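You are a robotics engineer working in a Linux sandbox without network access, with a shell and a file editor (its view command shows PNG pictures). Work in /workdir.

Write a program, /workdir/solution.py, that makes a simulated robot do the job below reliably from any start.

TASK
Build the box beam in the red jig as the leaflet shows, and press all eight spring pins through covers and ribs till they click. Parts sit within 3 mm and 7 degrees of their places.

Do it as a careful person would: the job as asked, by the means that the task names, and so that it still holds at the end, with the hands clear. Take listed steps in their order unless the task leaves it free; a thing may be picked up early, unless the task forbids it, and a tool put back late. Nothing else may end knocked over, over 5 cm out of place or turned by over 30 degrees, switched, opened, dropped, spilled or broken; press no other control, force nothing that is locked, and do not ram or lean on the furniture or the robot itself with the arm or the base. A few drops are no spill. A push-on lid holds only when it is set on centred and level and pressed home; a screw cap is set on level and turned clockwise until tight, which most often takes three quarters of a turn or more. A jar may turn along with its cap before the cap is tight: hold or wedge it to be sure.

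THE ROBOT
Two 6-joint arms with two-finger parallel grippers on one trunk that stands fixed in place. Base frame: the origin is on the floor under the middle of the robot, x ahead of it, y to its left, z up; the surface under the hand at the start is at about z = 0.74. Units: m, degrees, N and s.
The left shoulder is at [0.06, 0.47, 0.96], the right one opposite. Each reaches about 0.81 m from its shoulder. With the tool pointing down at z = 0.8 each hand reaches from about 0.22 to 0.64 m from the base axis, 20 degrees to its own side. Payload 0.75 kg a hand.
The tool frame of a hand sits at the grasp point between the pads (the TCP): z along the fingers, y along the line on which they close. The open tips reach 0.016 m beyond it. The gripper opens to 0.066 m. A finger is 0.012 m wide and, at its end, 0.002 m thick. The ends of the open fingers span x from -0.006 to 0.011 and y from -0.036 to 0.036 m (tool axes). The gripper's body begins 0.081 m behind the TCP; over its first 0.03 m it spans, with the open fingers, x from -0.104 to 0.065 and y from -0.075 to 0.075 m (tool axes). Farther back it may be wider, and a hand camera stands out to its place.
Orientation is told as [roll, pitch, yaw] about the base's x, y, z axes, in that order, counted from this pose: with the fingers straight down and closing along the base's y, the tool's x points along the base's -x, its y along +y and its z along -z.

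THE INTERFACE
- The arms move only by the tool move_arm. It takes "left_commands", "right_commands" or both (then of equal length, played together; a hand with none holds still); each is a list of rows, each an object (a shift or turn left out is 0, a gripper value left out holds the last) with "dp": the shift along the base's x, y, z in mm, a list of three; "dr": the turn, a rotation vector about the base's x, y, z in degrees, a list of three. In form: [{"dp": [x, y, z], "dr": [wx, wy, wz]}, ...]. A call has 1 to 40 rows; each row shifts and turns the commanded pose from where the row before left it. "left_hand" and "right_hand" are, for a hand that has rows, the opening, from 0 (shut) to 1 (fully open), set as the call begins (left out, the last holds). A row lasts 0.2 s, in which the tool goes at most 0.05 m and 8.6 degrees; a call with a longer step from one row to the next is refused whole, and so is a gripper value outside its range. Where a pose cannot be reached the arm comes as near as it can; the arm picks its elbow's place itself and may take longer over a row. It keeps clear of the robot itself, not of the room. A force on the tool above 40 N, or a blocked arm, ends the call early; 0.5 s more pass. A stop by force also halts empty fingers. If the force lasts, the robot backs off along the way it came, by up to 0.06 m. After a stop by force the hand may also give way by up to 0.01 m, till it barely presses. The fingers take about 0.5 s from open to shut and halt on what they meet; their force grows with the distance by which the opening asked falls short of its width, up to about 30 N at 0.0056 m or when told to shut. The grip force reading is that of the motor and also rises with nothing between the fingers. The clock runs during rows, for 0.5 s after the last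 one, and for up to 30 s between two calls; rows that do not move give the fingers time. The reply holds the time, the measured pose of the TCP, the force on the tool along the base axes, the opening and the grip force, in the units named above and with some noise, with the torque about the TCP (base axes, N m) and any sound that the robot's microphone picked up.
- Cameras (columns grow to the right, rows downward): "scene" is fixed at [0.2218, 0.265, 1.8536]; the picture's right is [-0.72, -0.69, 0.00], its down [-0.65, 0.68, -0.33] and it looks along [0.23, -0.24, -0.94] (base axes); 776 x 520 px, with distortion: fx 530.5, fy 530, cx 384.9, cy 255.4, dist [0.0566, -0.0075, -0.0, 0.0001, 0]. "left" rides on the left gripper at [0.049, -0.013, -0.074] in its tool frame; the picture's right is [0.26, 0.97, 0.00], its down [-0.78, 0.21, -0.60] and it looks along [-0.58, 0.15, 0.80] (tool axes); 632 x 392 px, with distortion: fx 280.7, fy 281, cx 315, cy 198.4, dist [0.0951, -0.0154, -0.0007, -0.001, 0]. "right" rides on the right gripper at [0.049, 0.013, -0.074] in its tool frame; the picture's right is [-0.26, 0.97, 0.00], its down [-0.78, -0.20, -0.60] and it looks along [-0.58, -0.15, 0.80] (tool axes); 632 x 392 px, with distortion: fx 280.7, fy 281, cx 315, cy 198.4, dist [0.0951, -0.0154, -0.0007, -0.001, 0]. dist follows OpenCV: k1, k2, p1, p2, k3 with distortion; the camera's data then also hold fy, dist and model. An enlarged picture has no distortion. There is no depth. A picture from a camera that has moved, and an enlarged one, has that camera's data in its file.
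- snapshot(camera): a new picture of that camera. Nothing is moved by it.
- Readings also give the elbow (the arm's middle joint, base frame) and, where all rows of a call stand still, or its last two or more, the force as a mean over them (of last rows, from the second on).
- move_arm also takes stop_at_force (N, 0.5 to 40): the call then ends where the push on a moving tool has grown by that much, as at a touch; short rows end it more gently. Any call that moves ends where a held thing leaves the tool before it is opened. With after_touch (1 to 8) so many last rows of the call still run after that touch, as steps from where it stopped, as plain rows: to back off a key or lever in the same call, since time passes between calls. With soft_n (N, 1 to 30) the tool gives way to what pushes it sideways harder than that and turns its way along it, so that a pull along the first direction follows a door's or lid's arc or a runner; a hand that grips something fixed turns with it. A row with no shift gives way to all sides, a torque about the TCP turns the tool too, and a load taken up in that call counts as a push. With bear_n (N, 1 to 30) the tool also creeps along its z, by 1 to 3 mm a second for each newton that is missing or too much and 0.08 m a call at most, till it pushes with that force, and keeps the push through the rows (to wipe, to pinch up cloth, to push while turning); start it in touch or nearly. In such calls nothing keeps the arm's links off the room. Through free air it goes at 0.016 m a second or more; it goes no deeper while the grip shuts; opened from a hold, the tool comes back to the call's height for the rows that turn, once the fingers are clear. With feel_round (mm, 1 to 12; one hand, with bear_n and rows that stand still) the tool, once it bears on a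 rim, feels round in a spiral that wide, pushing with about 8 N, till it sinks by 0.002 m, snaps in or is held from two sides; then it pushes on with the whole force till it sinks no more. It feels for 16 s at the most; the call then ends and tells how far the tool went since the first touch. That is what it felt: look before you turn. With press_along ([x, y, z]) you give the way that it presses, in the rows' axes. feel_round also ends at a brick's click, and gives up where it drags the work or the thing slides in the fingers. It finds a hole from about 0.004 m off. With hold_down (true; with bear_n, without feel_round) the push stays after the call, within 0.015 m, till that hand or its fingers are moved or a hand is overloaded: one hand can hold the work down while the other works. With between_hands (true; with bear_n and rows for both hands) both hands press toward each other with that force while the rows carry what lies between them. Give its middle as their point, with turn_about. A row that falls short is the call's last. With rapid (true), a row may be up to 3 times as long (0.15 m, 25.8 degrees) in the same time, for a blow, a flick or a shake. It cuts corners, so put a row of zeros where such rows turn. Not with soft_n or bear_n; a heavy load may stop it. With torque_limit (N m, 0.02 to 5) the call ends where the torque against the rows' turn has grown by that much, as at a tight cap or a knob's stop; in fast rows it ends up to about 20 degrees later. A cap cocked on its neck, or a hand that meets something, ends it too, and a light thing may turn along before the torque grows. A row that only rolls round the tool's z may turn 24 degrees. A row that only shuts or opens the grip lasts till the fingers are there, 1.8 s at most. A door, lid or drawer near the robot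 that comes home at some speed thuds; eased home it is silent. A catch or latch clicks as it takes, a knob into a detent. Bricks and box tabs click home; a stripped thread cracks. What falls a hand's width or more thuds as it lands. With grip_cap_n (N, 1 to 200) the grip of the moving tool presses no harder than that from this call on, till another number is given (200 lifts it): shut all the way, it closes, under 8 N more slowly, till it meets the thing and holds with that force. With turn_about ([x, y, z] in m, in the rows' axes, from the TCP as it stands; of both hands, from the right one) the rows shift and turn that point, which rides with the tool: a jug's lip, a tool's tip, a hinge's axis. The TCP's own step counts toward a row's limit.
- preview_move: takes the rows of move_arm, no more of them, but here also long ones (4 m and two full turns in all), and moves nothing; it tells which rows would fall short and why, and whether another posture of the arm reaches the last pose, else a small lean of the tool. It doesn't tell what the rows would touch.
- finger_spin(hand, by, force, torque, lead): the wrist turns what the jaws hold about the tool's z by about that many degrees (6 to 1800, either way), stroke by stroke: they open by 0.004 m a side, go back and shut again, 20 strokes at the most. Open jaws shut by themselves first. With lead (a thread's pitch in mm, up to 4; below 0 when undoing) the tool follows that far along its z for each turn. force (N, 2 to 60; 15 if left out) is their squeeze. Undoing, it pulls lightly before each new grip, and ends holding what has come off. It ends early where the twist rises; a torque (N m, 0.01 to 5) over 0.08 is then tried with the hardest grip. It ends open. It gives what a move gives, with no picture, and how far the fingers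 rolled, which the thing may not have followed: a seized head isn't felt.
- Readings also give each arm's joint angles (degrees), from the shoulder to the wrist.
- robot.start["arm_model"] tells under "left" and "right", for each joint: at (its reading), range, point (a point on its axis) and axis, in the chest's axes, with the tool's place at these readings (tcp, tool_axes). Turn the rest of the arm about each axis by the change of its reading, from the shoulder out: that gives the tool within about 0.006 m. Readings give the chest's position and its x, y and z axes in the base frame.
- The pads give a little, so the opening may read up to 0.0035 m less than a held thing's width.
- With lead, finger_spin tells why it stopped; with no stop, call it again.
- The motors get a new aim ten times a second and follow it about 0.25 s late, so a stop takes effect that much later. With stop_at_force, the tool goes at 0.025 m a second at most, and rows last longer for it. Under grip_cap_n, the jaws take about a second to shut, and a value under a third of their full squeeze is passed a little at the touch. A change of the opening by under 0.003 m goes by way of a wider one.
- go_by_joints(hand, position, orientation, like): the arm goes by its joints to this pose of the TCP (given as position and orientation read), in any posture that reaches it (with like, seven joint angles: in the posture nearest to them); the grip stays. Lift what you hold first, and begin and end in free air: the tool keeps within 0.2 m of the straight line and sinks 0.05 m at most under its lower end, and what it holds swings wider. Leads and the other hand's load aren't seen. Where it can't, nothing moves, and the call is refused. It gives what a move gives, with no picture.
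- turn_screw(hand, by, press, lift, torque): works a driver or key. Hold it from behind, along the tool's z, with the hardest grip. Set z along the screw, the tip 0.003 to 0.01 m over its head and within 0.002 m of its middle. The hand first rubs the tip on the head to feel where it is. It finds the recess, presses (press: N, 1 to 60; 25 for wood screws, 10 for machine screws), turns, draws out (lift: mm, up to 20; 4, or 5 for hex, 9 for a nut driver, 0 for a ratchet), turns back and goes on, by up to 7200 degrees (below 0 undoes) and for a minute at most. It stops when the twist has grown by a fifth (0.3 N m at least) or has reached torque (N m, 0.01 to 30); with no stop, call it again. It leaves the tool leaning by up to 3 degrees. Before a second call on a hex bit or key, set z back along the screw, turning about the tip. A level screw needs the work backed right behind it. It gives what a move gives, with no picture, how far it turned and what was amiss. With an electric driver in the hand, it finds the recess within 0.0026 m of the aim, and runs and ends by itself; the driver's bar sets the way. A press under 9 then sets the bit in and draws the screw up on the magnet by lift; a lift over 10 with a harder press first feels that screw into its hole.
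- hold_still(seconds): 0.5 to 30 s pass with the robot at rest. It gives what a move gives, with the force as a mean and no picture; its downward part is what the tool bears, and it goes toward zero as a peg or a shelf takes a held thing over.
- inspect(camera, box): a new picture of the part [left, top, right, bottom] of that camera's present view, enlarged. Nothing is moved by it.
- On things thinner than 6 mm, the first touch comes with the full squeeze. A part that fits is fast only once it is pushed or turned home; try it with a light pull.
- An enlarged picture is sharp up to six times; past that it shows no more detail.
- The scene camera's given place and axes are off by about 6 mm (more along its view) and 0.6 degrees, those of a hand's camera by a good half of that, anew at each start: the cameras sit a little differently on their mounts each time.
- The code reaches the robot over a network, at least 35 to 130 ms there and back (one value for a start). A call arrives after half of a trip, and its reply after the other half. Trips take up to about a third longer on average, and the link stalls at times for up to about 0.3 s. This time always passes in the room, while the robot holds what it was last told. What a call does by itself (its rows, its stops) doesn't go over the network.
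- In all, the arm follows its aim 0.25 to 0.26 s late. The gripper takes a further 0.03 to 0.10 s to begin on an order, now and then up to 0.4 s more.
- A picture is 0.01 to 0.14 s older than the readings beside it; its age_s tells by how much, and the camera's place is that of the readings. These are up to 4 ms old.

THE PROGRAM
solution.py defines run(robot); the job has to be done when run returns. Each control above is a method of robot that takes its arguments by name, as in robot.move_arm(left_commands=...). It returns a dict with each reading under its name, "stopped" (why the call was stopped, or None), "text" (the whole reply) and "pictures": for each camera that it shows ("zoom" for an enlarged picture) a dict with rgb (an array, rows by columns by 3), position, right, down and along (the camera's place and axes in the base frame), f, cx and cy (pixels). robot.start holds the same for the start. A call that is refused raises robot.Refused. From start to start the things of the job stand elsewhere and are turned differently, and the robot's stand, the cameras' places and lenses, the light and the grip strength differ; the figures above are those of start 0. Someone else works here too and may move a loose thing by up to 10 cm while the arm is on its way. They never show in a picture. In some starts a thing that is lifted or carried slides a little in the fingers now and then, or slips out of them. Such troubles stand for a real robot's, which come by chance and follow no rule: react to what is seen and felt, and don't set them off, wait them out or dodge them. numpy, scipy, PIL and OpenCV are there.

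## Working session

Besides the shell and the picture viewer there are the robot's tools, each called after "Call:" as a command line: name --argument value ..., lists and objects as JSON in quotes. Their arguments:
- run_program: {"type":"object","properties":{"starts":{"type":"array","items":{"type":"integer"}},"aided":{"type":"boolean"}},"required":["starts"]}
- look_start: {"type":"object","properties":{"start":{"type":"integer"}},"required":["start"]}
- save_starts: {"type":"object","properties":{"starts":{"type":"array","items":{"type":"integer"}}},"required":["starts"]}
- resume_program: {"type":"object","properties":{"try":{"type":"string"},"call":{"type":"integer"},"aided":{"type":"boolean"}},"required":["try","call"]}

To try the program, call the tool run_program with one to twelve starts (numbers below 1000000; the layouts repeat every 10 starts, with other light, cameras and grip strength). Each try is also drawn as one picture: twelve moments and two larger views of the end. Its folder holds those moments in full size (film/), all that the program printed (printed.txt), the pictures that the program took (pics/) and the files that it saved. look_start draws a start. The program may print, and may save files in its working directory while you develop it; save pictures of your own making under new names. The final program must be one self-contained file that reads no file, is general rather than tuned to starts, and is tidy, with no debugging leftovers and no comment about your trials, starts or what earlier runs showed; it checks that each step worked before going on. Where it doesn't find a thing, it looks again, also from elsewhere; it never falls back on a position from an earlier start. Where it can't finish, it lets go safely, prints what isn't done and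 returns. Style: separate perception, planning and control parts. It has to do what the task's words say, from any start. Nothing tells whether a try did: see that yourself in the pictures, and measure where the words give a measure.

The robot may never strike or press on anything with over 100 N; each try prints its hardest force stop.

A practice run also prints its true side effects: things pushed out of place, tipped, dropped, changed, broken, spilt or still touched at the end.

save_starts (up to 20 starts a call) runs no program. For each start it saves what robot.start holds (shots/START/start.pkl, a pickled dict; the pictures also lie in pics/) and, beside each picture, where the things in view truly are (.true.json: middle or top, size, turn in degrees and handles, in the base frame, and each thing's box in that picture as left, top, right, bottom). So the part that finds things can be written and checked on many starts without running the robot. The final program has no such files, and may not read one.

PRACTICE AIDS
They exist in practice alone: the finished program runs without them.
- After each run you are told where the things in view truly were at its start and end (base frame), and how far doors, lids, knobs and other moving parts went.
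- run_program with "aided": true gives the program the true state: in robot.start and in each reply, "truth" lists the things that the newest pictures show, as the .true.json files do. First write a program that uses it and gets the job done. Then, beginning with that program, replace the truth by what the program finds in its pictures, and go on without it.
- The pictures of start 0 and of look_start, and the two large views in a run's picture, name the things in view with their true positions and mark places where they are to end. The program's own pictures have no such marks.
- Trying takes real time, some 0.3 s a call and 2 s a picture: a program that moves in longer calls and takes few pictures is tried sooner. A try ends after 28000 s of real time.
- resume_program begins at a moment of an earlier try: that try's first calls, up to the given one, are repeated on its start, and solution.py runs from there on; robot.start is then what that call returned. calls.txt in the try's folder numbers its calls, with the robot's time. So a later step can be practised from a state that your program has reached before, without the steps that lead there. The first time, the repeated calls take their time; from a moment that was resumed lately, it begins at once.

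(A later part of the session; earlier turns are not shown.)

```bash
cd /workdir && sed -n '285,312p' src/g_cell.py; cat src/b_shapes.py
```

```text
            guesses = [thing.at] if kind is CHANNEL else kind.flips(thing.at)
            guesses += [fallen] + colour_guesses(top, left_over, kind)
            fits += [leaning_fit(view, kind, guess, screens) for guess in guesses]
        if kind is not CHANNEL:
            weights = self.colour_weights(view, thing)
            fits += tumbled_fits(view, weights, kind, place, reach, screens)
            for fit in fits:
                fit.merit += max(colour_match(view, weights, kind, fit.at) - 0.4, 0) / 4
        taken, best = [other.at for other in others if other.kind is kind and other.lies()], []
        for fit in sorted(fits, key=lambda fit: -fit.merit):
            sound = fit.points > 60 and fit.firmness > 0.22 and not any(kind.overlap(fit.at, at) for at in taken)
            if sound and not any(kind.alike(fit.at, other.at) for other in best):
                best.append(fit)
        return best[:3]

    def find_leaning(self, view, thing, place):
        """A thing in an odd pose is easily mistaken, so a look from another side has to bear the last one out."""
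        kind, views, fits = thing.kind, [view], self.leaning_fits(view, thing, place, 200)
        while fits and fits[0].merit > 0.42 and len(views) < 3:
            middle = kind.middle(fits[0].at)
            views.append(self.look_at(middle, 50, views))
            if views[-1] is None:
                return
            earlier, fits = fits, self.leaning_fits(views[-1], thing, middle, 60, [fit.at for fit in fits])
            pairs = [(one.merit + two.merit, max(one, two, key=lambda fit: fit.merit))
                     for one in earlier for two in fits if two.merit > 0.4 and kind.alike(one.at, two.at)]
            merit, fit = max(pairs, key=lambda pair: pair[0], default=(0, None))
            if merit > 0.93:


RIB_NOTCHES, BAFFLE_NOTCHES = (-103, -25, 25, 103), (-128, 0, 128)
COVER_HOLES = [(x, y) for x in (-30, 30) for y in (-16.5, 16.5)]
RACK_SLOTS = [pose((x, 0, 6)) for x in (-40, 0, 40)]
CHANNEL_PLAY = np.array([0.6, 0.6, 0, 0, 0, 0.25])
PIN_SHOULDER, PIN_COLLAR, PIN_LENGTH = 12.8, 38.5, 45.0


def channel_shape():
    shape, crest = Shape(), [(-135, 46)]
    for n in sorted(RIB_NOTCHES + BAFFLE_NOTCHES):
        crest += [(n - 3.4, 46), (n - 1.4, 43), (n - 1.4, 31), (n + 1.4, 31), (n + 1.4, 43), (n + 3.4, 46)]
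    crest += [(135, 46)]
    teeth = [(-135, 31), (-135, 43)] + crest + [(135, 43), (135, 31)]
    for side in (1, -1):
        for y, foot in ((27, 0), (25, 2)):
            shape.line(shape.lift([(-135, foot)] + crest + [(135, foot)], 1, side * y), True)
            shape.line([(side * 135, -y, foot), (side * 135, y, foot)])
        for x, z in crest:
            shape.line([(x, side * 27, z), (x, side * 25, z)])
        shape.solid(rectangle(-135, 135, 0, 31), 1, side * 27, side * 25)
        for first in range(0, len(teeth), 6):
            shape.solid(teeth[first:first + 6], 1, side * 27, side * 25)
    shape.solid(rectangle(-135, 135, -27, 27), 2, 0, 2)
    return shape


def web_shape(back, front, height):
    """The plate with two ears that ribs and baffles have in common."""
    shape, lower = Shape(), [(22.5, 0), (24.6, 2.6), (24.6, 29.5)]
    shape.prism(mirrored(lower + [(30, 29.5), (30, height)]), 0, back, front, convex=False)
    shape.solid(mirrored(lower), 0, back, front)
    shape.solid(rectangle(-30, 30, 29.5, height), 0, back, front)
    for x in (back, front):
        shape.ring((0, 18), 8.1, 0, x)
    return shape


def rib_shape():
    shape = web_shape(-9, -7, 38)
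    shape.prism(rectangle(-7, 9, -24.55, 24.55), 2, 36, 38)
    shape.prism(rectangle(-7, 9, -22.5, 22.5), 2, 0, 1.6)
    for y in (-16.5, 16.5):
        shape.ring((1, y), 2.6, 2, 38)
    return shape


def baffle_shape():
    shape = web_shape(-1, 1, 66)
    for x in (-1, 1):
        shape.ring((0, 57), 3.35, 0, x)
    return shape


def cover_shape():
    shape = Shape()
    shape.prism(mirrored([(5.5, 15), (5.5, 0), (24.5, 0), (24.5, 2), (7.5, 2), (7.5, 17)]),
                0, -62.5, 62.5, convex=False)
    shape.solid(rectangle(-7.5, 7.5, 15, 17), 0, -62.5, 62.5)
    for side in (1, -1):
        shape.solid(rectangle(side * 5.5, side * 24.5, 0, 2), 0, -62.5, 62.5)
        shape.solid(rectangle(side * 5.5, side * 7.5, 0, 17), 0, -62.5, 62.5)
    for hole in COVER_HOLES:
        shape.ring(hole, 2.85, 2, 2)
    return shape


def pin_shape():
    return TurnedShape([(0, 0.7), (3.8, 2.1), (PIN_SHOULDER, 2.1), (PIN_SHOULDER, 6), (35.4, 6), (35.4, 7),
                        (PIN_COLLAR, 7), (PIN_COLLAR, 3.5), (PIN_LENGTH, 3.5)], rims=[0, 2, 3, 5, 6, 7, 8])


def jig_blocks():
    shape = Shape()
    for end in (1, -1):
        shape.prism([(end * x, z) for x, z in ((135.6, 10), (149, 10), (149, 22.25), (138.45, 22.25), (135.6, 17.4))],
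                    1, -26.95, 26.95)
        for side in (1, -1):
            shape.prism([(side * y, z) for y, z in ((27.55, 10), (43, 10), (43, 22.25), (30.4, 22.25), (27.55, 17.4))],
                        0, end * 105.1, end * 125)
    return shape


def jig_shape():
    plate = box_shape((-164.7, -54.75, 0.3), (164.7, 54.75, 9.1))
    plate.line(plate.lift(rectangle(-45.4, 45.4, 35.7, 50.2), 2, 10.1), True)
    for signs in itertools.product((1, -1), repeat=2):
        plate.ring(np.multiply(signs, (155, 45)), 3.5, 2, 10.2)
    return joined([(plate, np.eye(4)), (jig_blocks(), np.eye(4))])


def stand_shape(half_length, half_width, height, bolt, holes=()):
    """A plain block bolted to the table: the baffles' rack, or the pins' stand."""
    shape = box_shape((-half_length, -half_width, 0), (half_length, half_width, height))
    for signs in itertools.product((1, -1), repeat=2):
        shape.ring(np.multiply(signs, bolt), 3.4, 2, height + 0.5)
        for hole in holes:
            shape.ring(np.multiply(signs, hole), 2.6, 2, height)
    return shape


def fingers_shape(width):
    """The fingers as their own camera sees them, in the tool's frame."""
    shape, half = Shape(), width / 2 - 0.1
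    for side in (1, -1):
        tip = np.array([(7.5, half, 16), (7.5, half + 1.5, 16),
                        (-2.5, half + 1.5, 16), (-2.5, half, 16)]) * [1, side, 1]
        root = np.array([(18, half + 3.7, -34), (18.5, half + 20.6, -34),
                         (-19, half + 20.6, -34), (-19, half + 4.5, -34)]) * [1, side, 1]
        shape.line(tip, True)
        for a, b in zip(tip, root):
            shape.line([a, a + 0.8 * (b - a)])
        shape.solids.append(np.vstack([tip, root]))
        shape.solids.append(np.vstack([root, [(x, side * (half + y), -64) for x in (-27, 27) for y in (5, 25)],
                                       [(27, side * (half + y), -45) for y in (5, 22)]]))
    return shape


def leaflet_shape():
    """The leaflet's stand, from the middle of its lower edge; it leans back along x."""
    shape = Shape()
    shape.line([(152, -211, 264), (0, -211, 0), (0, 211, 0), (152, 211, 264)])
    shape.solid([(0, 0), (152, 264), (190, 0)], 1, -211, 211)
    return shape


class Kind:
    """A sort of thing. Its rests are the ways it can lie on the table, its twins the turns that leave it alike.

    Its body is the part of it that has its colour. Its clarity is the least share of its edges that a picture shows.
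    """

    def __init__(self, name, shape, colour, count=1, weight=0.0, rests=(np.eye(4),), two_fold=True, body=None):
        self.name, self.shape, self.colour, self.count, self.weight = name, shape, colour, count, weight
        self.body, self.turned = body or shape, isinstance(shape, TurnedShape)
        self.twins = [np.eye(4)] + [level_pose((0, 0, 0), 180)] * two_fold
        self.rests = []
        for rest in rests:
            corners = carry(rest, shape.corners())
            self.rests.append(shifted(rest, -np.r_[(corners.min(0) + corners.max(0))[:2] / 2, corners[:, 2].min()]))
        self.centre = (shape.corners().min(0) + shape.corners().max(0)) / 2
        self.radius = np.linalg.norm(shape.corners() - self.centre, axis=1).max()
        self.clarity = 0.33 if self.turned else 0.4

    def middle(self, at):
        return carry(at, self.centre)

    def apart(self, one, other):
        return np.linalg.norm(self.middle(one) - self.middle(other))

    def tidy(self, at):
        """A pin looks alike however it is rolled; it is given the roll that keeps its y axis level."""
        if not self.turned or abs(at[2, 2]) > 0.98:
            return at
        level = unit(np.cross(Z, at[:3, 2]))
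        return pose(at[:3, 3], np.c_[np.cross(level, at[:3, 2]), level, at[:3, 2]])

    def agree(self, one, other):
        """Whether two poses are the same but for the play that a part has in its place."""
        corners = self.shape.corners() * ([0, 0, 1] if self.turned else 1)
        return bool((np.abs(carry(one, corners) - carry(other, corners)) < [3.5, 3.5, 2.0]).all())

    def flips(self, at):
        """The pose, and those turned over about its middle, which have much the same outline."""
        return [at] + [at @ pose(self.centre, turn(180 * axis)) @ pose(-self.centre) for axis in (X, Y, Z)]

    def twist(self, one, other):
        """The least angle by which one pose has to turn to look like the other."""
        if self.turned:
            return angle_between(one[:3, 2], other[:3, 2])
        return min(np.linalg.norm(gap(one @ twin, other)[3:]) for twin in self.twins)

    def alike(self, one, other):
        """Whether two poses are the same but for what two looks from different sides may differ by."""
        return self.apart(one, other) < 10 and self.twist(one, other) < (24 if self.turned else 14)

    def lies_flat(self, at):
        """Whether a pose is one of its rests on the table."""
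        return any(angle_between(at[2, :3], rest[2, :3]) < 4
                   and abs(self.middle(at)[2] - self.middle(rest)[2] - TABLE) < 2.5 for rest in self.rests)

    def resemble(self, one, other):
        """Whether two poses on the table could be taken for each other from afar."""
        return self.apart(one, other) < 9 and abs(np.sin(np.radians(gap(one, other)[5]))) < 0.2

    def overlap(self, one, other):
        """Whether two poses are too near each other to belong to two things."""
        return self.apart(one, other) < 0.8 * np.ptp(self.shape.corners(), axis=0).min() + 1


def tipped(axis, *angles):
    return [pose(rotation=turn(angle * axis)) for angle in angles]


JIG = Kind("jig", jig_shape(), "red", two_fold=False)
LEAFLET = Kind("leaflet", leaflet_shape(), "white", two_fold=False)
RACK = Kind("rack", stand_shape(65.2, 20.2, 21.3, (56, 12)), "plain")
PIN_STAND = Kind("pin stand", stand_shape(78, 40.2, 16, (75, 37), [(18, 20), (54, 20)]), "white")
CHANNEL = Kind("channel", channel_shape(), "plain", 1, 5.8)
RIB = Kind("rib", rib_shape(), "gold", 4, 0.5, tipped(Y, 0, -90, 90, 180), two_fold=False)
BAFFLE = Kind("baffle", baffle_shape(), "dark", 3, 0.5, tipped(Y, 90))
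FULL_RACK = Kind("full rack", joined([(RACK.shape, np.eye(4))] + [(BAFFLE.shape, at) for at in RACK_SLOTS]), "plain")
COVER = Kind("cover", cover_shape(), "blue", 2, 1.5, tipped(X, 0, 180, 138.6))
PIN = Kind("pin", pin_shape(), "orange", 8, 0.2, tipped(Y, 87.5), two_fold=False,
           body=TurnedShape([(PIN_SHOULDER, 6), (PIN_COLLAR, 6.3)], rims=[]))
PLATES = (CHANNEL, RIB, BAFFLE, COVER)
```

```bash
cd /workdir && grep -n 'DROP' runs/048_start82/printed.txt | tail -3; n=$(grep -n 'DROP' runs/048_start82/printed.txt | tail -1 | cut -d: -f1); tail -n +$((n-8)) runs/048_start82/printed.txt | sed 's/  */ /g' | grep -v 'glide\|seen_pl\|leaning_fits\|LEANING\|FITS pin $\|look_at' | cut -c1-190 | head -120
```

```text
691:DROP pin travel at [501.8 -86.2 900.7]
817:DROP pin travel at [498.3 -15.0 885.9]
869:DROP pin lineup at [488.1 60.8 835.2]
 [910] step h0 [-0.1 0.2 0.4] rot 0.3
 [911] grip 0 -> 13.3 force 6.7
 [912] grip 0 -> 12.3 force 32.6
 [914] hold #0 0.48/0.41 0.54/0.45 d [0.2 -0.5 -0.2 -0.0 0.2 -0.5] TRUE[1.0 2.6 -1.6]
BUILD IN pin [94. 16.5 30.3] by right t53L bend 52
 [917] hold #0 0.51/0.49 0.57/0.51 d [0.1 0.3 -0.2 0.4 0.1 0.0] TRUE[-1.2 6.2 -0.8]
DROP pin lineup at [488.1 60.8 835.2]
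!! [921] dropped on purpose
dropped on purpose
SEARCH ['pin', 'pin']
 [940] FITS pin 0.52 [495. 58. 807.] t9 TRUE[2.1 3.5 -5.2]
 [949] FITS pin 0.53 [495. 57. 806.] t8 TRUE[2.4 3.4 -5.5]
SURVEY pin[ 689 -266 746] pin[ 525 -140 757] pin[568 -74 748] pin[ 600 -202 746] pin[ 578 -398 746] pin[364 -38 746]
PICK pin [364. -38. 746.] by left t34L o32 w12 sk[0 0] cost 1.1 final True
 [999] resting_fit 0.58/0.47 n90 d [1.0 -0.1 -0.0 0.1 -0.4 0.5] TRUE[1.4 4.5 0.3]
 [999] resting_fit 0.36/0.33 n90 d [-1.5 -2.5 -0.1 -0.1 0.3 3.6] TRUE[-7.2 2.6 0.3]
 [1001] step h4 [0.8 -0.1 4.1] rot 0.8
 [1002] step h0 [0.3 0.5 -0.2] rot 0.5
 [1003] grip 0 -> 13.3 force 6.8
 [1004] grip 0 -> 12.6 force 32.8
 [1006] hold #0 0.45/0.43 0.50/0.45 0.51/0.48 d [0.7 0.2 0.8 -0.1 0.4 0.1] TRUE[1.3 3.9 0.7]
BUILD IN pin [94. 16.5 30.3] by left t53H bend 68
 [1008] hold #0 0.50/0.42 0.54/0.47 d [0.2 0.1 0.2 0.0 0.4 -0.0] TRUE[1.4 5.5 0.9]
 [1012] look_across 0.69/0.66 n89 d [-1.4 0.3 -2.3 0.1 -0.1 0.0] TRUE[-0.0 6.1 -0.4]
 [1014] step h20 [-5.4 -5.6 20.0] rot 1.2
 [1015] step h16 [-3.5 -8.0 17.6] rot 1.9
 [1017] step h20 [13.0 10.9 24.8] rot 2.3
 [1018] step h16 [12.8 8.8 24.7] rot 3.5
 [1020] step h20 [-4.7 4.8 11.1] rot 3.5
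 [1021] step h16 [4.2 4.6 16.4] rot 2.3
 [1023] step h20 [2.6 -0.7 19.9] rot 1.8
 [1024] step h16 [-8.8 -13.2 14.8] rot 2.1
 [1025] hold #1 0.28/0.24 0.44/0.34 0.49/0.43 d [-5.9 -0.0 -2.3 0.3 11.1 -0.5] TRUE[3.5 4.6 -2.5]
!! [1025] the pin has slid in the fingers
the pin has slid in the fingers
 [1027] hold #1 0.44/0.35 0.53/0.48 d [-2.9 0.0 0.8 0.0 3.9 -0.1] TRUE[1.7 5.9 -2.1]
BUILD IN pin [94. 16.5 30.3] by left t68H bend 56
 [1029] hold #0 0.47/0.44 0.47/0.44 0.47/0.44 d [-0.0 0.0 -0.0 0.0 0.2 -0.0] TRUE[2.3 5.8 -2.2]
 [1031] step h20 [-3.3 0.1 16.8] rot 0.9
 [1032] step h16 [2.5 3.1 16.7] rot 0.9
 [1034] step h20 [2.6 -0.8 19.9] rot 1.0
 [1035] step h16 [-0.0 -1.2 13.9] rot 0.9
 [1037] step h20 [-0.0 -1.4 20.2] rot 0.8
 [1038] step h16 [0.5 0.4 16.8] rot 0.8
 [1039] hold #0 0.47/0.46 0.49/0.47 0.49/0.48 d [-0.1 -0.1 0.1 -0.1 0.2 -0.0] TRUE[2.2 5.2 -1.7]
 [1040] step h13 [-0.4 1.6 10.6] rot 0.6
 [1041] step h9 [0.7 -0.3 8.5] rot 0.5
 [1042] press 4 at [478.8 56.5 824.2] F [-5.8 9.9 7.4] w 12.6
 [1043] hold #0 0.48/0.46 0.48/0.46 0.48/0.46 d [-0.1 -0.1 -0.0 -0.1 0.1 0.0] TRUE[1.8 5.1 -2.4]
 [1044] press 8 at [478.7 56.2 824.1] F [-0.8 0.0 9.9] w 12.6
 [1045] press 11 at [478.6 55.9 823.4] F [-2.7 5.8 12.1] w 12.6
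 [1046] press 14 at [478.6 55.4 823.0] F [-2.5 6.1 16.0] w 12.6
 [1047] press 17 at [478.7 54.3 822.3] F [-1.5 0.7 19.9] w 12.6
 [1048] press 0 at [480.2 52.9 825.5] F [-4.7 8.2 2.9] w 12.6
 [1049] grip 32 -> 31.6 force 0.0
 [1053] set #1 0.16/0.15 0.24/0.19 0.29/0.19 d [2.0 2.6 -1.8 -5.6 5.6 0.0] TRUE[0.8 -4.3 -3.3]
 [1055] set #2 0.16/0.13 0.22/0.17 0.35/0.25 d [16.3 1.5 -0.3 1.4 25.6 -3.0] TRUE[-7.4 5.6 -2.7]
!! [1055] the pin isn't home
the pin isn't home
SEARCH ['pin']
SURVEY pin[ 689 -266 746] pin[ 525 -140 757]LOST pin[534 -88 756] pin[ 600 -202 746] pin[ 578 -398 746]
PICK pin [515. 60. 800.] by left t41H o34 w14 sk[0 0] cost 2.2 final False
 [1115] recognise #0 0.30/0.26 0.34/0.26 d [0.6 -0.1 0.2 0.1 0.6 -0.0] TRUE[-6.7 5.5 -2.6]
 [1115] FITS pin 0.43 [487. 58. 799.] t55 TRUE[0.4 6.1 -7.1] | 0.33 [491. 60. 809.] t141 TRUE[-1.3 -7.9 4.5]
 [1117] step h4 [-1.9 -0.3 3.8] rot 0.4
 [1118] step h0 [-1.7 -0.1 -1.2] rot 0.4
 [1119] grip 0 -> 13.3 force 5.6
 [1120] grip 0 -> 12.5 force 32.8
 [1122] hold #2 0.33/0.28 0.46/0.40 0.64/0.64 d [21.1 -3.7 -9.8 -4.6 -32.8 0.9] TRUE[2.0 5.1 -9.3]
SET DOWN [277. 53. 745.] t56L
 [1123] move_arm: stopped in row 7 (left hand): the force on the tool passed its limit at 40 N (the readings are from after the stop); the commanded pose is now the measured one
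!! [1123] the left arm's move ended early: stopped in row 7 (left hand): the force on the tool passed its limit at 40 N (the readings are from after the stop); 
the left arm's move ended early: stopped in row 7 (left hand): the force on the tool passed its limit at 40 N (the readings are from after the stop); the commanded pose is now the measured o
 [1124] move_arm: stopped in row 7 (left hand): the force on the tool passed its limit at 40 N (the readings are from after the stop); the commanded pose is now the measured one
!! [1124] the left arm's move ended early: stopped in row 7 (left hand): the force on the tool passed its limit at 40 N (the readings are from after the stop); 
the left arm's move ended early: stopped in row 7 (left hand): the force on the tool passed its limit at 40 N (the readings are from after the stop); the commanded pose is now the measured o
 [1125] move_arm: stopped in row 7 (left hand): the force on the tool passed its limit at 40 N (the readings are from after the stop); the commanded pose is now the measured one
!! [1125] the left arm's move ended early: stopped in row 7 (left hand): the force on the tool passed its limit at 40 N (the readings are from after the stop); 
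the left arm's move ended early: stopped in row 7 (left hand): the force on the tool passed its limit at 40 N (the readings are from after the stop); the commanded pose is now the measured o
 [1126] move_arm: stopped in row 8 (left hand): the force on the tool passed its limit at 40 N (the readings are from after the stop); the commanded pose is now the measured one
!! [1126] the left arm's move ended early: stopped in row 8 (left hand): the force on the tool passed its limit at 40 N (the readings are from after the stop); 
the left arm's move ended early: stopped in row 8 (left hand): the force on the tool passed its limit at 40 N (the readings are from after the stop); the commanded pose is now the measured o
 [1128] hold #1 0.54/0.44 0.61/0.61 d [1.9 -0.6 1.4 -0.2 -2.0 -0.3] TRUE[-0.1 6.0 -7.6]
DISCARD pin
 [1130] move_arm: stopped in row 8 (left hand): the force on the tool passed its limit at 40 N (the readings are from after the stop); the commanded pose is now the measured one
!! [1130] the left arm's move ended early: stopped in row 8 (left hand): the force on the tool passed its limit at 40 N (the readings are from after the stop); 
the left arm's move ended early: stopped in row 8 (left hand): the force on the tool passed its limit at 40 N (the readings are from after the stop); the commanded pose is now the measured o
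 [1132] hold #0 0.68/0.64 0.74/0.71 d [-0.4 -0.1 -0.1 -0.0 -0.1 0.0] TRUE[-1.4 4.4 -8.3]
DISCARD pin
 [1134] move_arm: heard: pop
 [1135] step h66 [0.3 -0.1 64.8] rot 0.2
 [1136] step h59 [-0.3 0.5 58.5] rot 0.2
 [1137] step h52 [0.3 0.3 52.0] rot 0.3
 [1138] step h45 [-0.5 0.3 45.9] rot 0.3
 [1139] step h38 [0.5 1.1 36.8] rot 0.5
 [1140] step h31 [0.1 1.4 31.7] rot 0.6
 [1141] step h24 [3.5 -2.4 30.7] rot 0.6
 [1142] grip 34 -> 33.7 force 0.0
SURVEY pin[ 689 -266 746] pin[ 299 -107 747] pin[ 361 -188 746] pin[ 600 -202 746] pin[ 578 -398 746] pin[372 155 747]
PICK pin [ 578. -398. 746.] by right t15H o65.0 w45.0 sk[0 0] cost 0.8 final False
 [1156] resting_fit 0.80/0.73 n152 d [0.3 3.3 -0.5 0.1 -0.1 -0.1]
 [1156] resting_fit 0.51/0.49 n88 d [3.7 0.7 -0.1 -0.0 0.1 -1.5] TRUE[4.8 6.6 0.4]
 [1156] resting_fit 0.38/0.26 n86 d [4.1 -0.3 -0.0 0.0 -0.0 -0.9] TRUE[9.8 9.6 0.5]
 [1158] step h5 [0.0 0.2 4.2] rot 0.3
 [1159] step h0 [3.2 0.7 1.4] rot 0.5
 [1160] grip 0 -> 44.2 force 6.9
 [1161] grip 0 -> 43.7 force 31.0
 [1163] hold #0 0.49/0.39 0.56/0.44 d [-0.2 -0.1 -0.1 0.0 -0.0 0.1] TRUE[4.9 6.1 -0.4]
SET DOWN [304. -40. 745.] t16H
 [1166] hold #1 0.45/0.41 0.54/0.41 0.58/0.43 d [0.3 -0.6 -1.8 -3.6 -5.1 0.1] TRUE[-0.2 2.3 -2.2]
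SET DOWN [304. -40. 745.] t22H
 [1168] hold #0 0.56/0.44 0.57/0.40 d [0.0 -0.0 -0.1 0.0 0.0 -0.0] TRUE[0.4 2.6 -2.0]
 [1170] step h3 [-1.1 -1.7 0.8] rot 0.6
 [1171] step h-1 [-0.5 -1.2 -1.3] rot 0.6
 [1172] grip 65.0 -> 64.9 force 0.1
PICK pin [317. -23. 746.] by left t40H o32 w12 sk[0 0] cost 0.0 final True
 [1178] resting_fit 0.57/0.45 n91 d [-2.6 2.1 -0.1 -0.1 0.1 1.1] TRUE[-0.8 4.1 0.2]
 [1178] resting_fit 0.37/0.27 n89 d [-2.5 2.9 -0.1 0.0 -0.0 -0.2] TRUE[3.1 9.5 0.3]
 [1179] move_arm: stopped in row 9 (left hand): the force on the tool passed its limit at 41 N (the readings are from after the stop); the commanded pose is now the measured one
!! [1179] the left arm's move ended early: stopped in row 9 (left hand): the force on the tool passed its limit at 41 N (the readings are from after the stop); 
```

```bash
cd /workdir && sed -n 1,330p src/e_planning.py
```

```text
# ======================================================================================
# PLANNING: room for the hand, grasps, and ways from a part's place to its goal
# ======================================================================================

FULL_OPENING, EMPTY_WIDTH = 66.0, 0.45
PLATFORM = box_shape((-200, -620, 700), (190, 620, 835))
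FREE_HEIGHT = TABLE + 100
HOVER = 35.0
EASY_TAKING, HARD_TAKING, HOPELESS = 5.0, 9.0, 16.0


@functools.lru_cache(maxsize=None)
def hand_shape(opening, side):
    """The room that a hand takes, in the tool's frame; all but the fingers have some to spare."""
    shape, half = Shape(), opening / 2
    sections = [(16, -3, 8, 0, 2.2), (-34, -19, 19, 3, 21), (-45, -22, 27, 3, 23), (-76, -27, 27, 3, 26)]
    for sign in (1, -1):
        rings = [[(x, sign * (half + y), z) for x, y in rectangle(*sides)] for z, *sides in sections]
        shape.solids += [np.vstack(rings[:2]), np.vstack(rings[1:])]
    camera = -13 if side == "left" else 13
    for low, high in (((-32, -78, -110), (27, 78, -73)), ((-118, -28, -143), (-55, 28, -87)),
                      ((20, camera - 17, -100), (68, camera + 17, -66)), ((-58, -36, -235), (40, 36, -106))):
        shape.solid(rectangle(low[0], high[0], low[1], high[1]), 2, low[2], high[2])
    return shape


def hand_on_table(opening, side, tool):
    """The hand's shape, and the tool's pose lifted as far as the table would lift it."""
    hand = hand_shape(opening, side)
    return hand, shifted(tool, max(TABLE - carry(tool, hand.corners())[:, 2].min(), 0) * Z)


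def depth_in(planes, points):
    """The least distance of the points from the convex solids; below zero inside."""
    if not len(planes) or not len(points):
        return np.inf
    return float((planes[..., :3] @ points.T.astype(np.float32) + planes[..., 3:]).max(1).min())


class Room:
    """What a hand may run into above the table: some shapes, each a (shape, pose)."""

    def __init__(self, things):
        self.things = [(shape, at, inverse(at), carry(at, shape.corners())) for shape, at in things]
        self.low = np.array([corners.min(0) for *_, corners in self.things]).reshape(-1, 3)
        self.high = np.array([corners.max(0) for *_, corners in self.things]).reshape(-1, 3)

    def clearance(self, shape, at, enough=8.0):
        """How far a shape stays from everything, up to enough."""
        solids = [carry(at, solid) for solid in shape.solids]
        corners, back = np.vstack(solids), inverse(at)
        low, high = (np.array([extreme(solid, 0) for solid in solids]) for extreme in (np.min, np.max))
        meets = ((low[:, None] < self.high + enough) & (high[:, None] > self.low - enough)).all(2)
        least = enough
        for index in np.flatnonzero(meets.any(0)):
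            other, there, from_there, _ = self.things[index]
            least = min(least, depth_in(other.planes(), carry(from_there, corners)),
                        depth_in(shape.planes()[meets[:, index]], carry(back @ there, other.ridges())))
        return least


def raised(model, tool, points, height):
    """The tool lifted till these points of it are at that height, and drawn in as far as the reach asks."""
    tool = shifted(tool, max(height - carry(tool, points)[:, 2].min(), 0) * Z)
    inward = -model.outward(tool)
    for _ in range(40):
        if model.joints(tool)[2] > model.linkage.crook + 19:
            break
        tool = shifted(tool, 4 * inward)
    return tool


def stand_off(model, tool, carried, room, back=40.0):
    """The tool drawn back along its fingers, and lifted till all that it carries is clear: a place to look from."""
    tool = shifted(tool, -back * tool[:3, 2])
    for _ in range(20):
        tool = raised(model, shifted(tool, 5 * Z), np.zeros((1, 3)), 0)
        if all(room.clearance(shape, tool @ at, 15) >= 15 for shape, at in carried):
            break
    return tool


def straight(model, start, end, near):
    steps = int(np.linalg.norm(gap(start, end)) / 30) + 1
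    return [model.joints(nudged(start, gap(start, end) * k / steps), near) for k in range(1, steps + 1)]


def plan_path(model, q, goal, carried, room):
    """Joint angles that lead to the goal: straight if it is near, else over the things.

    Carried is what rides on the tool, each a (shape, pose).
    """
    points = np.vstack([carry(at, shape.corners()) for shape, at in carried])
    start, end = model.tool(q), model.joints(goal)
    if np.linalg.norm(gap(start, goal)) < 100 and np.abs(end - q).max() < 30:
        path = straight(model, start, goal, q)
        if all(room.clearance(shape, model.tool(step) @ at, 12) >= 12 for step in path for shape, at in carried):
            return path
    trials = []
    for height, draw in itertools.product((0, 30, 70, 130), (0, 60, 140)):
        ups = [raised(model, tool, points, FREE_HEIGHT + height) for tool in (start, goal)]
        ins = [shifted(up, draw * unit((model.linkage.shoulder - up[:3, 3]) * [1, 1, 0])) for up in ups]
        first, last = model.joints(ins[0], q), model.joints(ins[1], end)
        between = [model.tool(step) for step in np.linspace(first, last, int(np.abs(last - first).max() / 12) + 3)]
        least = min(min(carry(tool, points)[:, 2].min() - FREE_HEIGHT + 20 for tool in between),
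                    min(room.clearance(shape, tool @ at, 25) - 15 for tool in between[1:-1] for shape, at in carried))
        path = straight(model, start, ups[0], q) + [first, last, model.joints(ups[1], end)]
        trials.append((least, path + straight(model, ups[1], goal, end)))
        if least > 9:
            break
    return max(trials, key=lambda trial: trial[0])[1]


def paced(path, top=38.0, gain=9.0):
    """Samples of a path of joint angles, one a row, that gather speed gently and slow down for corners; then a rest."""
    legs = np.diff(path, axis=0) * [10, 10, 9, 5, 5, 5]
    lengths = np.linalg.norm(legs, axis=1) + 1e-6
    marks, real = np.r_[0, np.cumsum(lengths)], np.flatnonzero(lengths > 0.5)
    bends = np.linalg.norm(np.diff(legs[real] / lengths[real, None], axis=0), axis=1)
    corners, limits = np.r_[0, marks[real[1:]], marks[-1]], gain / np.r_[2, np.maximum(bends, gain / top), 2]
    along, speed = [0.0], 0.0
    while along[-1] < marks[-1]:
        speed = min(top, speed + gain, np.sqrt(limits ** 2 + 2 * gain * np.abs(corners - along[-1] - speed / 2)).min())
        along.append(along[-1] + speed)
    along = np.r_[along[1:], along[-1]] * marks[-1] / along[-1]
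    return np.column_stack([np.interp(along, marks, angles) for angles in path.T])


def stance(model, target, tilt, swing, roll):
    """The rotation of a tool near the target that tilts away from the shoulder, is swung aside, and is rolled."""
    away = target - model.linkage.shoulder
    return about_z(np.degrees(np.arctan2(away[1], away[0])) + swing) @ about_y(-tilt) @ POINTING_DOWN @ about_z(roll)


def viewpoint(model, target, distance, tilt, swing, roll, high=0.0):
    """A tool pose whose camera faces the target, or has it high in its picture, over the fingers."""
    rotation = stance(model, target, tilt, swing, roll)
    camera = pose(rotation=rotation) @ inverse(model.fingers)
    tool = pose(target - distance * unit(camera[:3, 2] - high * camera[:3, 1]) - camera[:3, 3], rotation)
    return raised(model, tool, hand_shape(FULL_OPENING, model.side).corners(), FREE_HEIGHT)


def best_view(model, target, distances, room, dislike):
    """The easiest free tool pose whose camera faces the target. Dislike gives a cost for the direction of the sight."""
    choices = []
    for distance, *angles in itertools.product(distances, range(0, 76, 15), range(-40, 41, 20), (-150, 150, 0)):
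        tool = viewpoint(model, target, distance, *angles, 0.3)
        camera = tool @ inverse(model.fingers)
        sight = target - camera[:3, 3]
        if angle_between(sight, camera[:3, 2] - 0.3 * camera[:3, 1]) < 12 and sight[2] < -0.3 * distance:
            cost = model.strain(model.joints(tool)) + np.linalg.norm(sight) / 200 + dislike(unit(sight))
            choices.append((cost, len(choices), tool))
    hand = hand_shape(FULL_OPENING, model.side)
    return next((tool for cost, _, tool in sorted(choices) if cost < 9 and room.clearance(hand, tool, 40) >= 40), None)


class Grasp:
    """A pinch of a part: the tool's pose in the part's frame, the pinched point and the width between the pads.

    A grasp that isn't fine only serves to move the part to another place on the table.
    The fingers may come up to the twist off square, and turn the part as they shut.
    """

    def __init__(self, tool, point, width, cost=0.0, fine=True, twist=0):
        self.tool, self.point, self.width = tool, np.array(point, float), width
        self.cost, self.fine, self.twist = cost, fine, twist

    def matches(self, width):
        return max(self.width - 4, EMPTY_WIDTH) < width < self.width + 3


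def both_ways(*values):
    return [0] + [sign * value for value in values for sign in (1, -1)]


TILTS = both_ways(15, 25, 32, 37, 42, 47, 52, 58)


def fan(points, closing, up, width, floor, tilts=TILTS, **traits):
    """Pinches at some (point, cost), from above and tilted about the closing line, with the camera on either side.

    The fingers pass the point as far as they can while their lowest corner sinks no more than floor below it.
    """
    grasps = []
    for (point, cost), tilt, flip in itertools.product(points, tilts, (1, -1)):
        toward, slope = -turn(tilt * closing) @ up, np.radians(abs(tilt))
        across = np.cross(flip * closing, toward)
        depth = min((floor - 5.5 * np.sin(slope)) / np.cos(slope), 8.0)
        tool = pose(point + (depth - 16) * toward - 2.5 * across, np.c_[across, flip * closing, toward])
        grasps.append(Grasp(tool, point, width, cost, **traits))
    return grasps


rough = functools.partial(fan, fine=False)


def side_on(grasps):
    """Adds a cost to those pinches in which the hand's camera would look along the part's z axis."""
    for grasp in grasps:
        grasp.cost += 1.5 * unit(carry(grasp.tool, (49, 0, -74)) - grasp.point)[2] ** 4
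    return grasps


GRASPS = {
    CHANNEL: fan([((x, 0, 30), (x / 10) ** 2) for x in both_ways(10, 18)], Y, Z, 54, 12),
    RIB: fan([((0, y, 34), (y / 14) ** 2) for y in both_ways(8, 15)], X, Z, 18, 9, twist=15),
    BAFFLE: fan([((0, y, z), (y / 25) ** 2 + (z < 55) * 0.2) for y in both_ways(10, 19) for z in (57, 46)], X, Z, 2, 8),
    COVER: fan([((x, 0, 11), (x / 28) ** 2) for x in both_ways(15, 30, 45)], Y, Z, 15, 7, twist=46),
    PIN: side_on(fan([((0, 0, 29), 0), ((0, 0, 32), 0.5), ((0, 0, 23), 0.3)], Y, -X, 12, 5.4, twist=58)),
}
ROUGH_GRASPS = {
    RIB: rough([((0, y, 38.5), 1) for y in both_ways(6)], X, Z, 18, 9, TILTS[5:], twist=42)
    + rough([((3, y, z), 0.5) for y in both_ways(15) for z in (0.8, 37)], Z, X, 2, 8, twist=52)
    + rough([((-8, 0, 34), 3)], Y, Z, 60, 9)
    + rough([((2, 0, 37), 1)], Y, X, 49, 5.5)
    + rough([((-8, 0, 16), 1)], Y, -X, 49, 9)
    + rough([((-8, 0, 12), 2)], Y, -Z, 49, 8)
    + rough([((0, y, 4), abs(y) / 10) for y in both_ways(12)], X, -Z, 18, 9, twist=15)
    + [grasp for up in (X, -X) for grasp in rough([((0, y, 19), 1) for y in both_ways(12)], Z, up, 38, 7.5)],
    BAFFLE: [grasp for up in (X, -X) for grasp in rough([((0, 0, 18), 1)], Y, up, 49, 1.5, TILTS[:5])]
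    + rough([((0, y, 8), 1) for y in both_ways(12)], X, -Z, 2, 8)
    + [grasp for side in (1, -1) for grasp in rough([((0, 20 * side, z), 1) for z in (15, 35, 55)], X, side * Y, 2, 8)],
    COVER: rough([((x, 0, 1), 1 + (x / 28) ** 2) for x in both_ways(15, 30)], Y, -Z, 49, 8, twist=12),
    PIN: rough([((0, 0, 38), 2)], Y, -X, 14, 5.4, twist=36) + rough([((0, 0, 16), 2)], Y, -X, 12, 5.4, twist=36)
    + [grasp for side in (1, -1)
       for grasp in rough([((0, 1.5 * side, PIN_LENGTH / 2), 1.5)], Z, -X, PIN_LENGTH, 5.4,
                          side * np.array(TILTS[1::2]))],
}
SIDE_GRASPS = {
    RIB: [grasp for side in (1, -1) for points, closing, width in (([(0, 34), (0, 4)], X, 18), ([(-8, 19)], X, 2),
                                                                   ([(0, 19)], Z, 38), ([(3, 37), (3, 0.8)], Z, 2))
          for grasp in rough([((x, 17 * side, z), 1.5) for x, z in points], closing, side * Y, width, 6)],
    COVER: rough([((x, 0, 4), 1 + (x / 28) ** 2) for x in both_ways(15, 45)], Y, Z, 49, 4)
    + [grasp for side in (1, -1)
       for grasp in rough([((x, 19 * side, 1), 1 + (x / 28) ** 2) for x in both_ways(15, 45)], Z, side * Y, 2, 6)
       + rough([((54 * side, 0, 11), 3)], Y, side * X, 15, 8)],
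}
SPARES = (20, 12, 7)
TWISTS = {
    RIB: [(skew, 0) for skew in both_ways(15, 30, 42, 52)],
    COVER: [(skew, 0) for skew in both_ways(12, 24, 36, 46)],
    PIN: [(skew, roll) for roll in both_ways(14, 26, 36) for skew in both_ways(12, 24, 36, 48, 58)
          if abs(skew) < 30 or not roll],
}


class Reach:
    """What each grasp of a part costs one arm at each of some poses. Crowding is looked into only when asked.

    With twists there is one pose, and the hand comes skewed about the upright and rolled about the part's z axis
    by each of these pairs of angles; the closing fingers then turn the part square.
    """

    def __init__(self, model, kind, grasps, poses, room, spares, lift=HOVER * Z, twists=((0, 0),), held=False):
        self.model, self.kind, self.grasps, self.room, self.spares, self.held = model, kind, grasps, room, spares, held
        self.poses, self.twists = np.repeat(poses, len(twists), 0), np.tile(twists, (len(poses), 1))
        self.tools = self.poses[:, None] @ np.array([grasp.tool for grasp in grasps])
        pivots = carry(poses[0], [grasp.point for grasp in grasps])
        for place in np.flatnonzero(self.twists.any(1)):
            rotation = about_z(self.twists[place, 0]) @ turn(self.twists[place, 1] * poses[0][:3, 2])
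            self.tools[place, :, :3] = rotation @ self.tools[place, :, :3]
            self.tools[place, :, :3, 3] += pivots - pivots @ rotation.T
        lifted = pose(lift) @ self.tools
        self.cost = (model.strain(model.joints(self.tools)) + model.strain(model.joints(lifted))) / 2
        self.cost += ((self.twists != 0) + (self.twists / [24, 15]) ** 2).sum(1, keepdims=True)
        self.cost[np.abs(self.twists).max(1, keepdims=True) > [grasp.twist for grasp in grasps]] = np.inf
        self.cost += (np.maximum(np.degrees(np.arccos(-self.tools[..., 2, 2].clip(-1, 1))) - 52, 0) / 8) ** 2
        floor = TABLE - 2 - 3 * held - np.abs(self.twists[:, 1:]) / 25
        for width in {grasp.width for grasp in grasps}:
            corners = hand_shape(width, model.side).corners()
            lowest = (self.tools[..., 2, :3] @ corners.T).min(-1) + self.tools[..., 2, 3]
            self.cost[(lowest < floor) & [grasp.width == width for grasp in grasps]] = np.inf
        self.own, self.fine = np.array([grasp.cost for grasp in grasps]), np.array([grasp.fine for grasp in grasps])
        self.openings = {}

    def check(self, place, index):
        """Adds the cost of crowding and picks the opening; tells whether that had been done before."""
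        if (place, index) in self.openings:
            return True
        own = Room([] if self.held else [(self.kind.shape, self.poses[place])])
        tool, choices = self.tools[place, index], []
        width, skewed, side = self.grasps[index].width, self.twists[place, 0] != 0, self.model.side
        for rank, spare in enumerate((18, 26, 38, 54) if skewed else self.spares):
            opening = min(width + spare, FULL_OPENING)
            (hand, landed), least = hand_on_table(opening, side, tool), 5.0
            for above in (shifted(landed, rise * Z) for rise in (0, 10, 24)):
                least = min(least, self.room.clearance(hand, above, 5.0))
                if least < 0.2 or own.clearance(hand, above, 3.0) < (1.7 if skewed else 0.8):
                    break
            else:
                shutting = (self.room.clearance(*hand_on_table(part, side, tool), 1)
                            for part in np.arange(opening - 8, width, -8))
                if landed[2, 3] < tool[2, 3] + 9 and all(clearance > 0 for clearance in shutting):
                    choices.append((0.3 * rank + ((5 - least) / 3) ** 2, opening))
                    if least >= 5:
                        break
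        if choices and skewed:
            squared = tool @ inverse(self.grasps[index].tool)
            choices = choices if self.room.clearance(self.kind.shape, squared, 1.0) > 0 else []
        crowding, self.openings[place, index] = min(choices, default=(np.inf, None))
        self.cost[place, index] += crowding
        return False

    def check_best(self, index):
        return self.check(self.cost[:, index].argmin(), index)

    def easiest(self, limit=np.inf):
        """The cheapest grasp that has room, and its cost; that is infinite if none stays under the limit."""
        while True:
            total = self.cost.min(0) + self.own
            index = total.argmin()
            if not total[index] < limit:
                return index, np.inf
            if self.check_best(index):
                return index, total[index]


def takings(models, kind, at, room, failures=0, twisted=True):
    """For each arm, the ways to take a part up from where it lies. Each failure brings other ways to the fore."""
    grasps = GRASPS[kind] + ROUGH_GRASPS.get(kind, []) + ([] if kind.lies_flat(at) else SIDE_GRASPS.get(kind, []))
    grasps = [grasp for grasp in grasps if at[2, :3] @ grasp.tool[:3, 2] < -0.35] or grasps
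    twists = TWISTS[kind] if twisted and kind in TWISTS else [(0, 0)]
    sources = [Reach(model, kind, grasps, [at], room, SPARES, twists=twists) for model in models]
    for source in sources * (failures > 1):
        source.cost += 3 * np.random.default_rng(failures).random(len(source.grasps))
    for source in sources * (kind is CHANNEL):
        loads = [source.model.linkage.loads(q, kind.weight)[1] for q in source.model.joints(source.tools[0])]
        source.cost += (np.maximum(np.array(loads) + 0.6 - SHOULDER_STRENGTH, 0) / 0.6) ** 2
```

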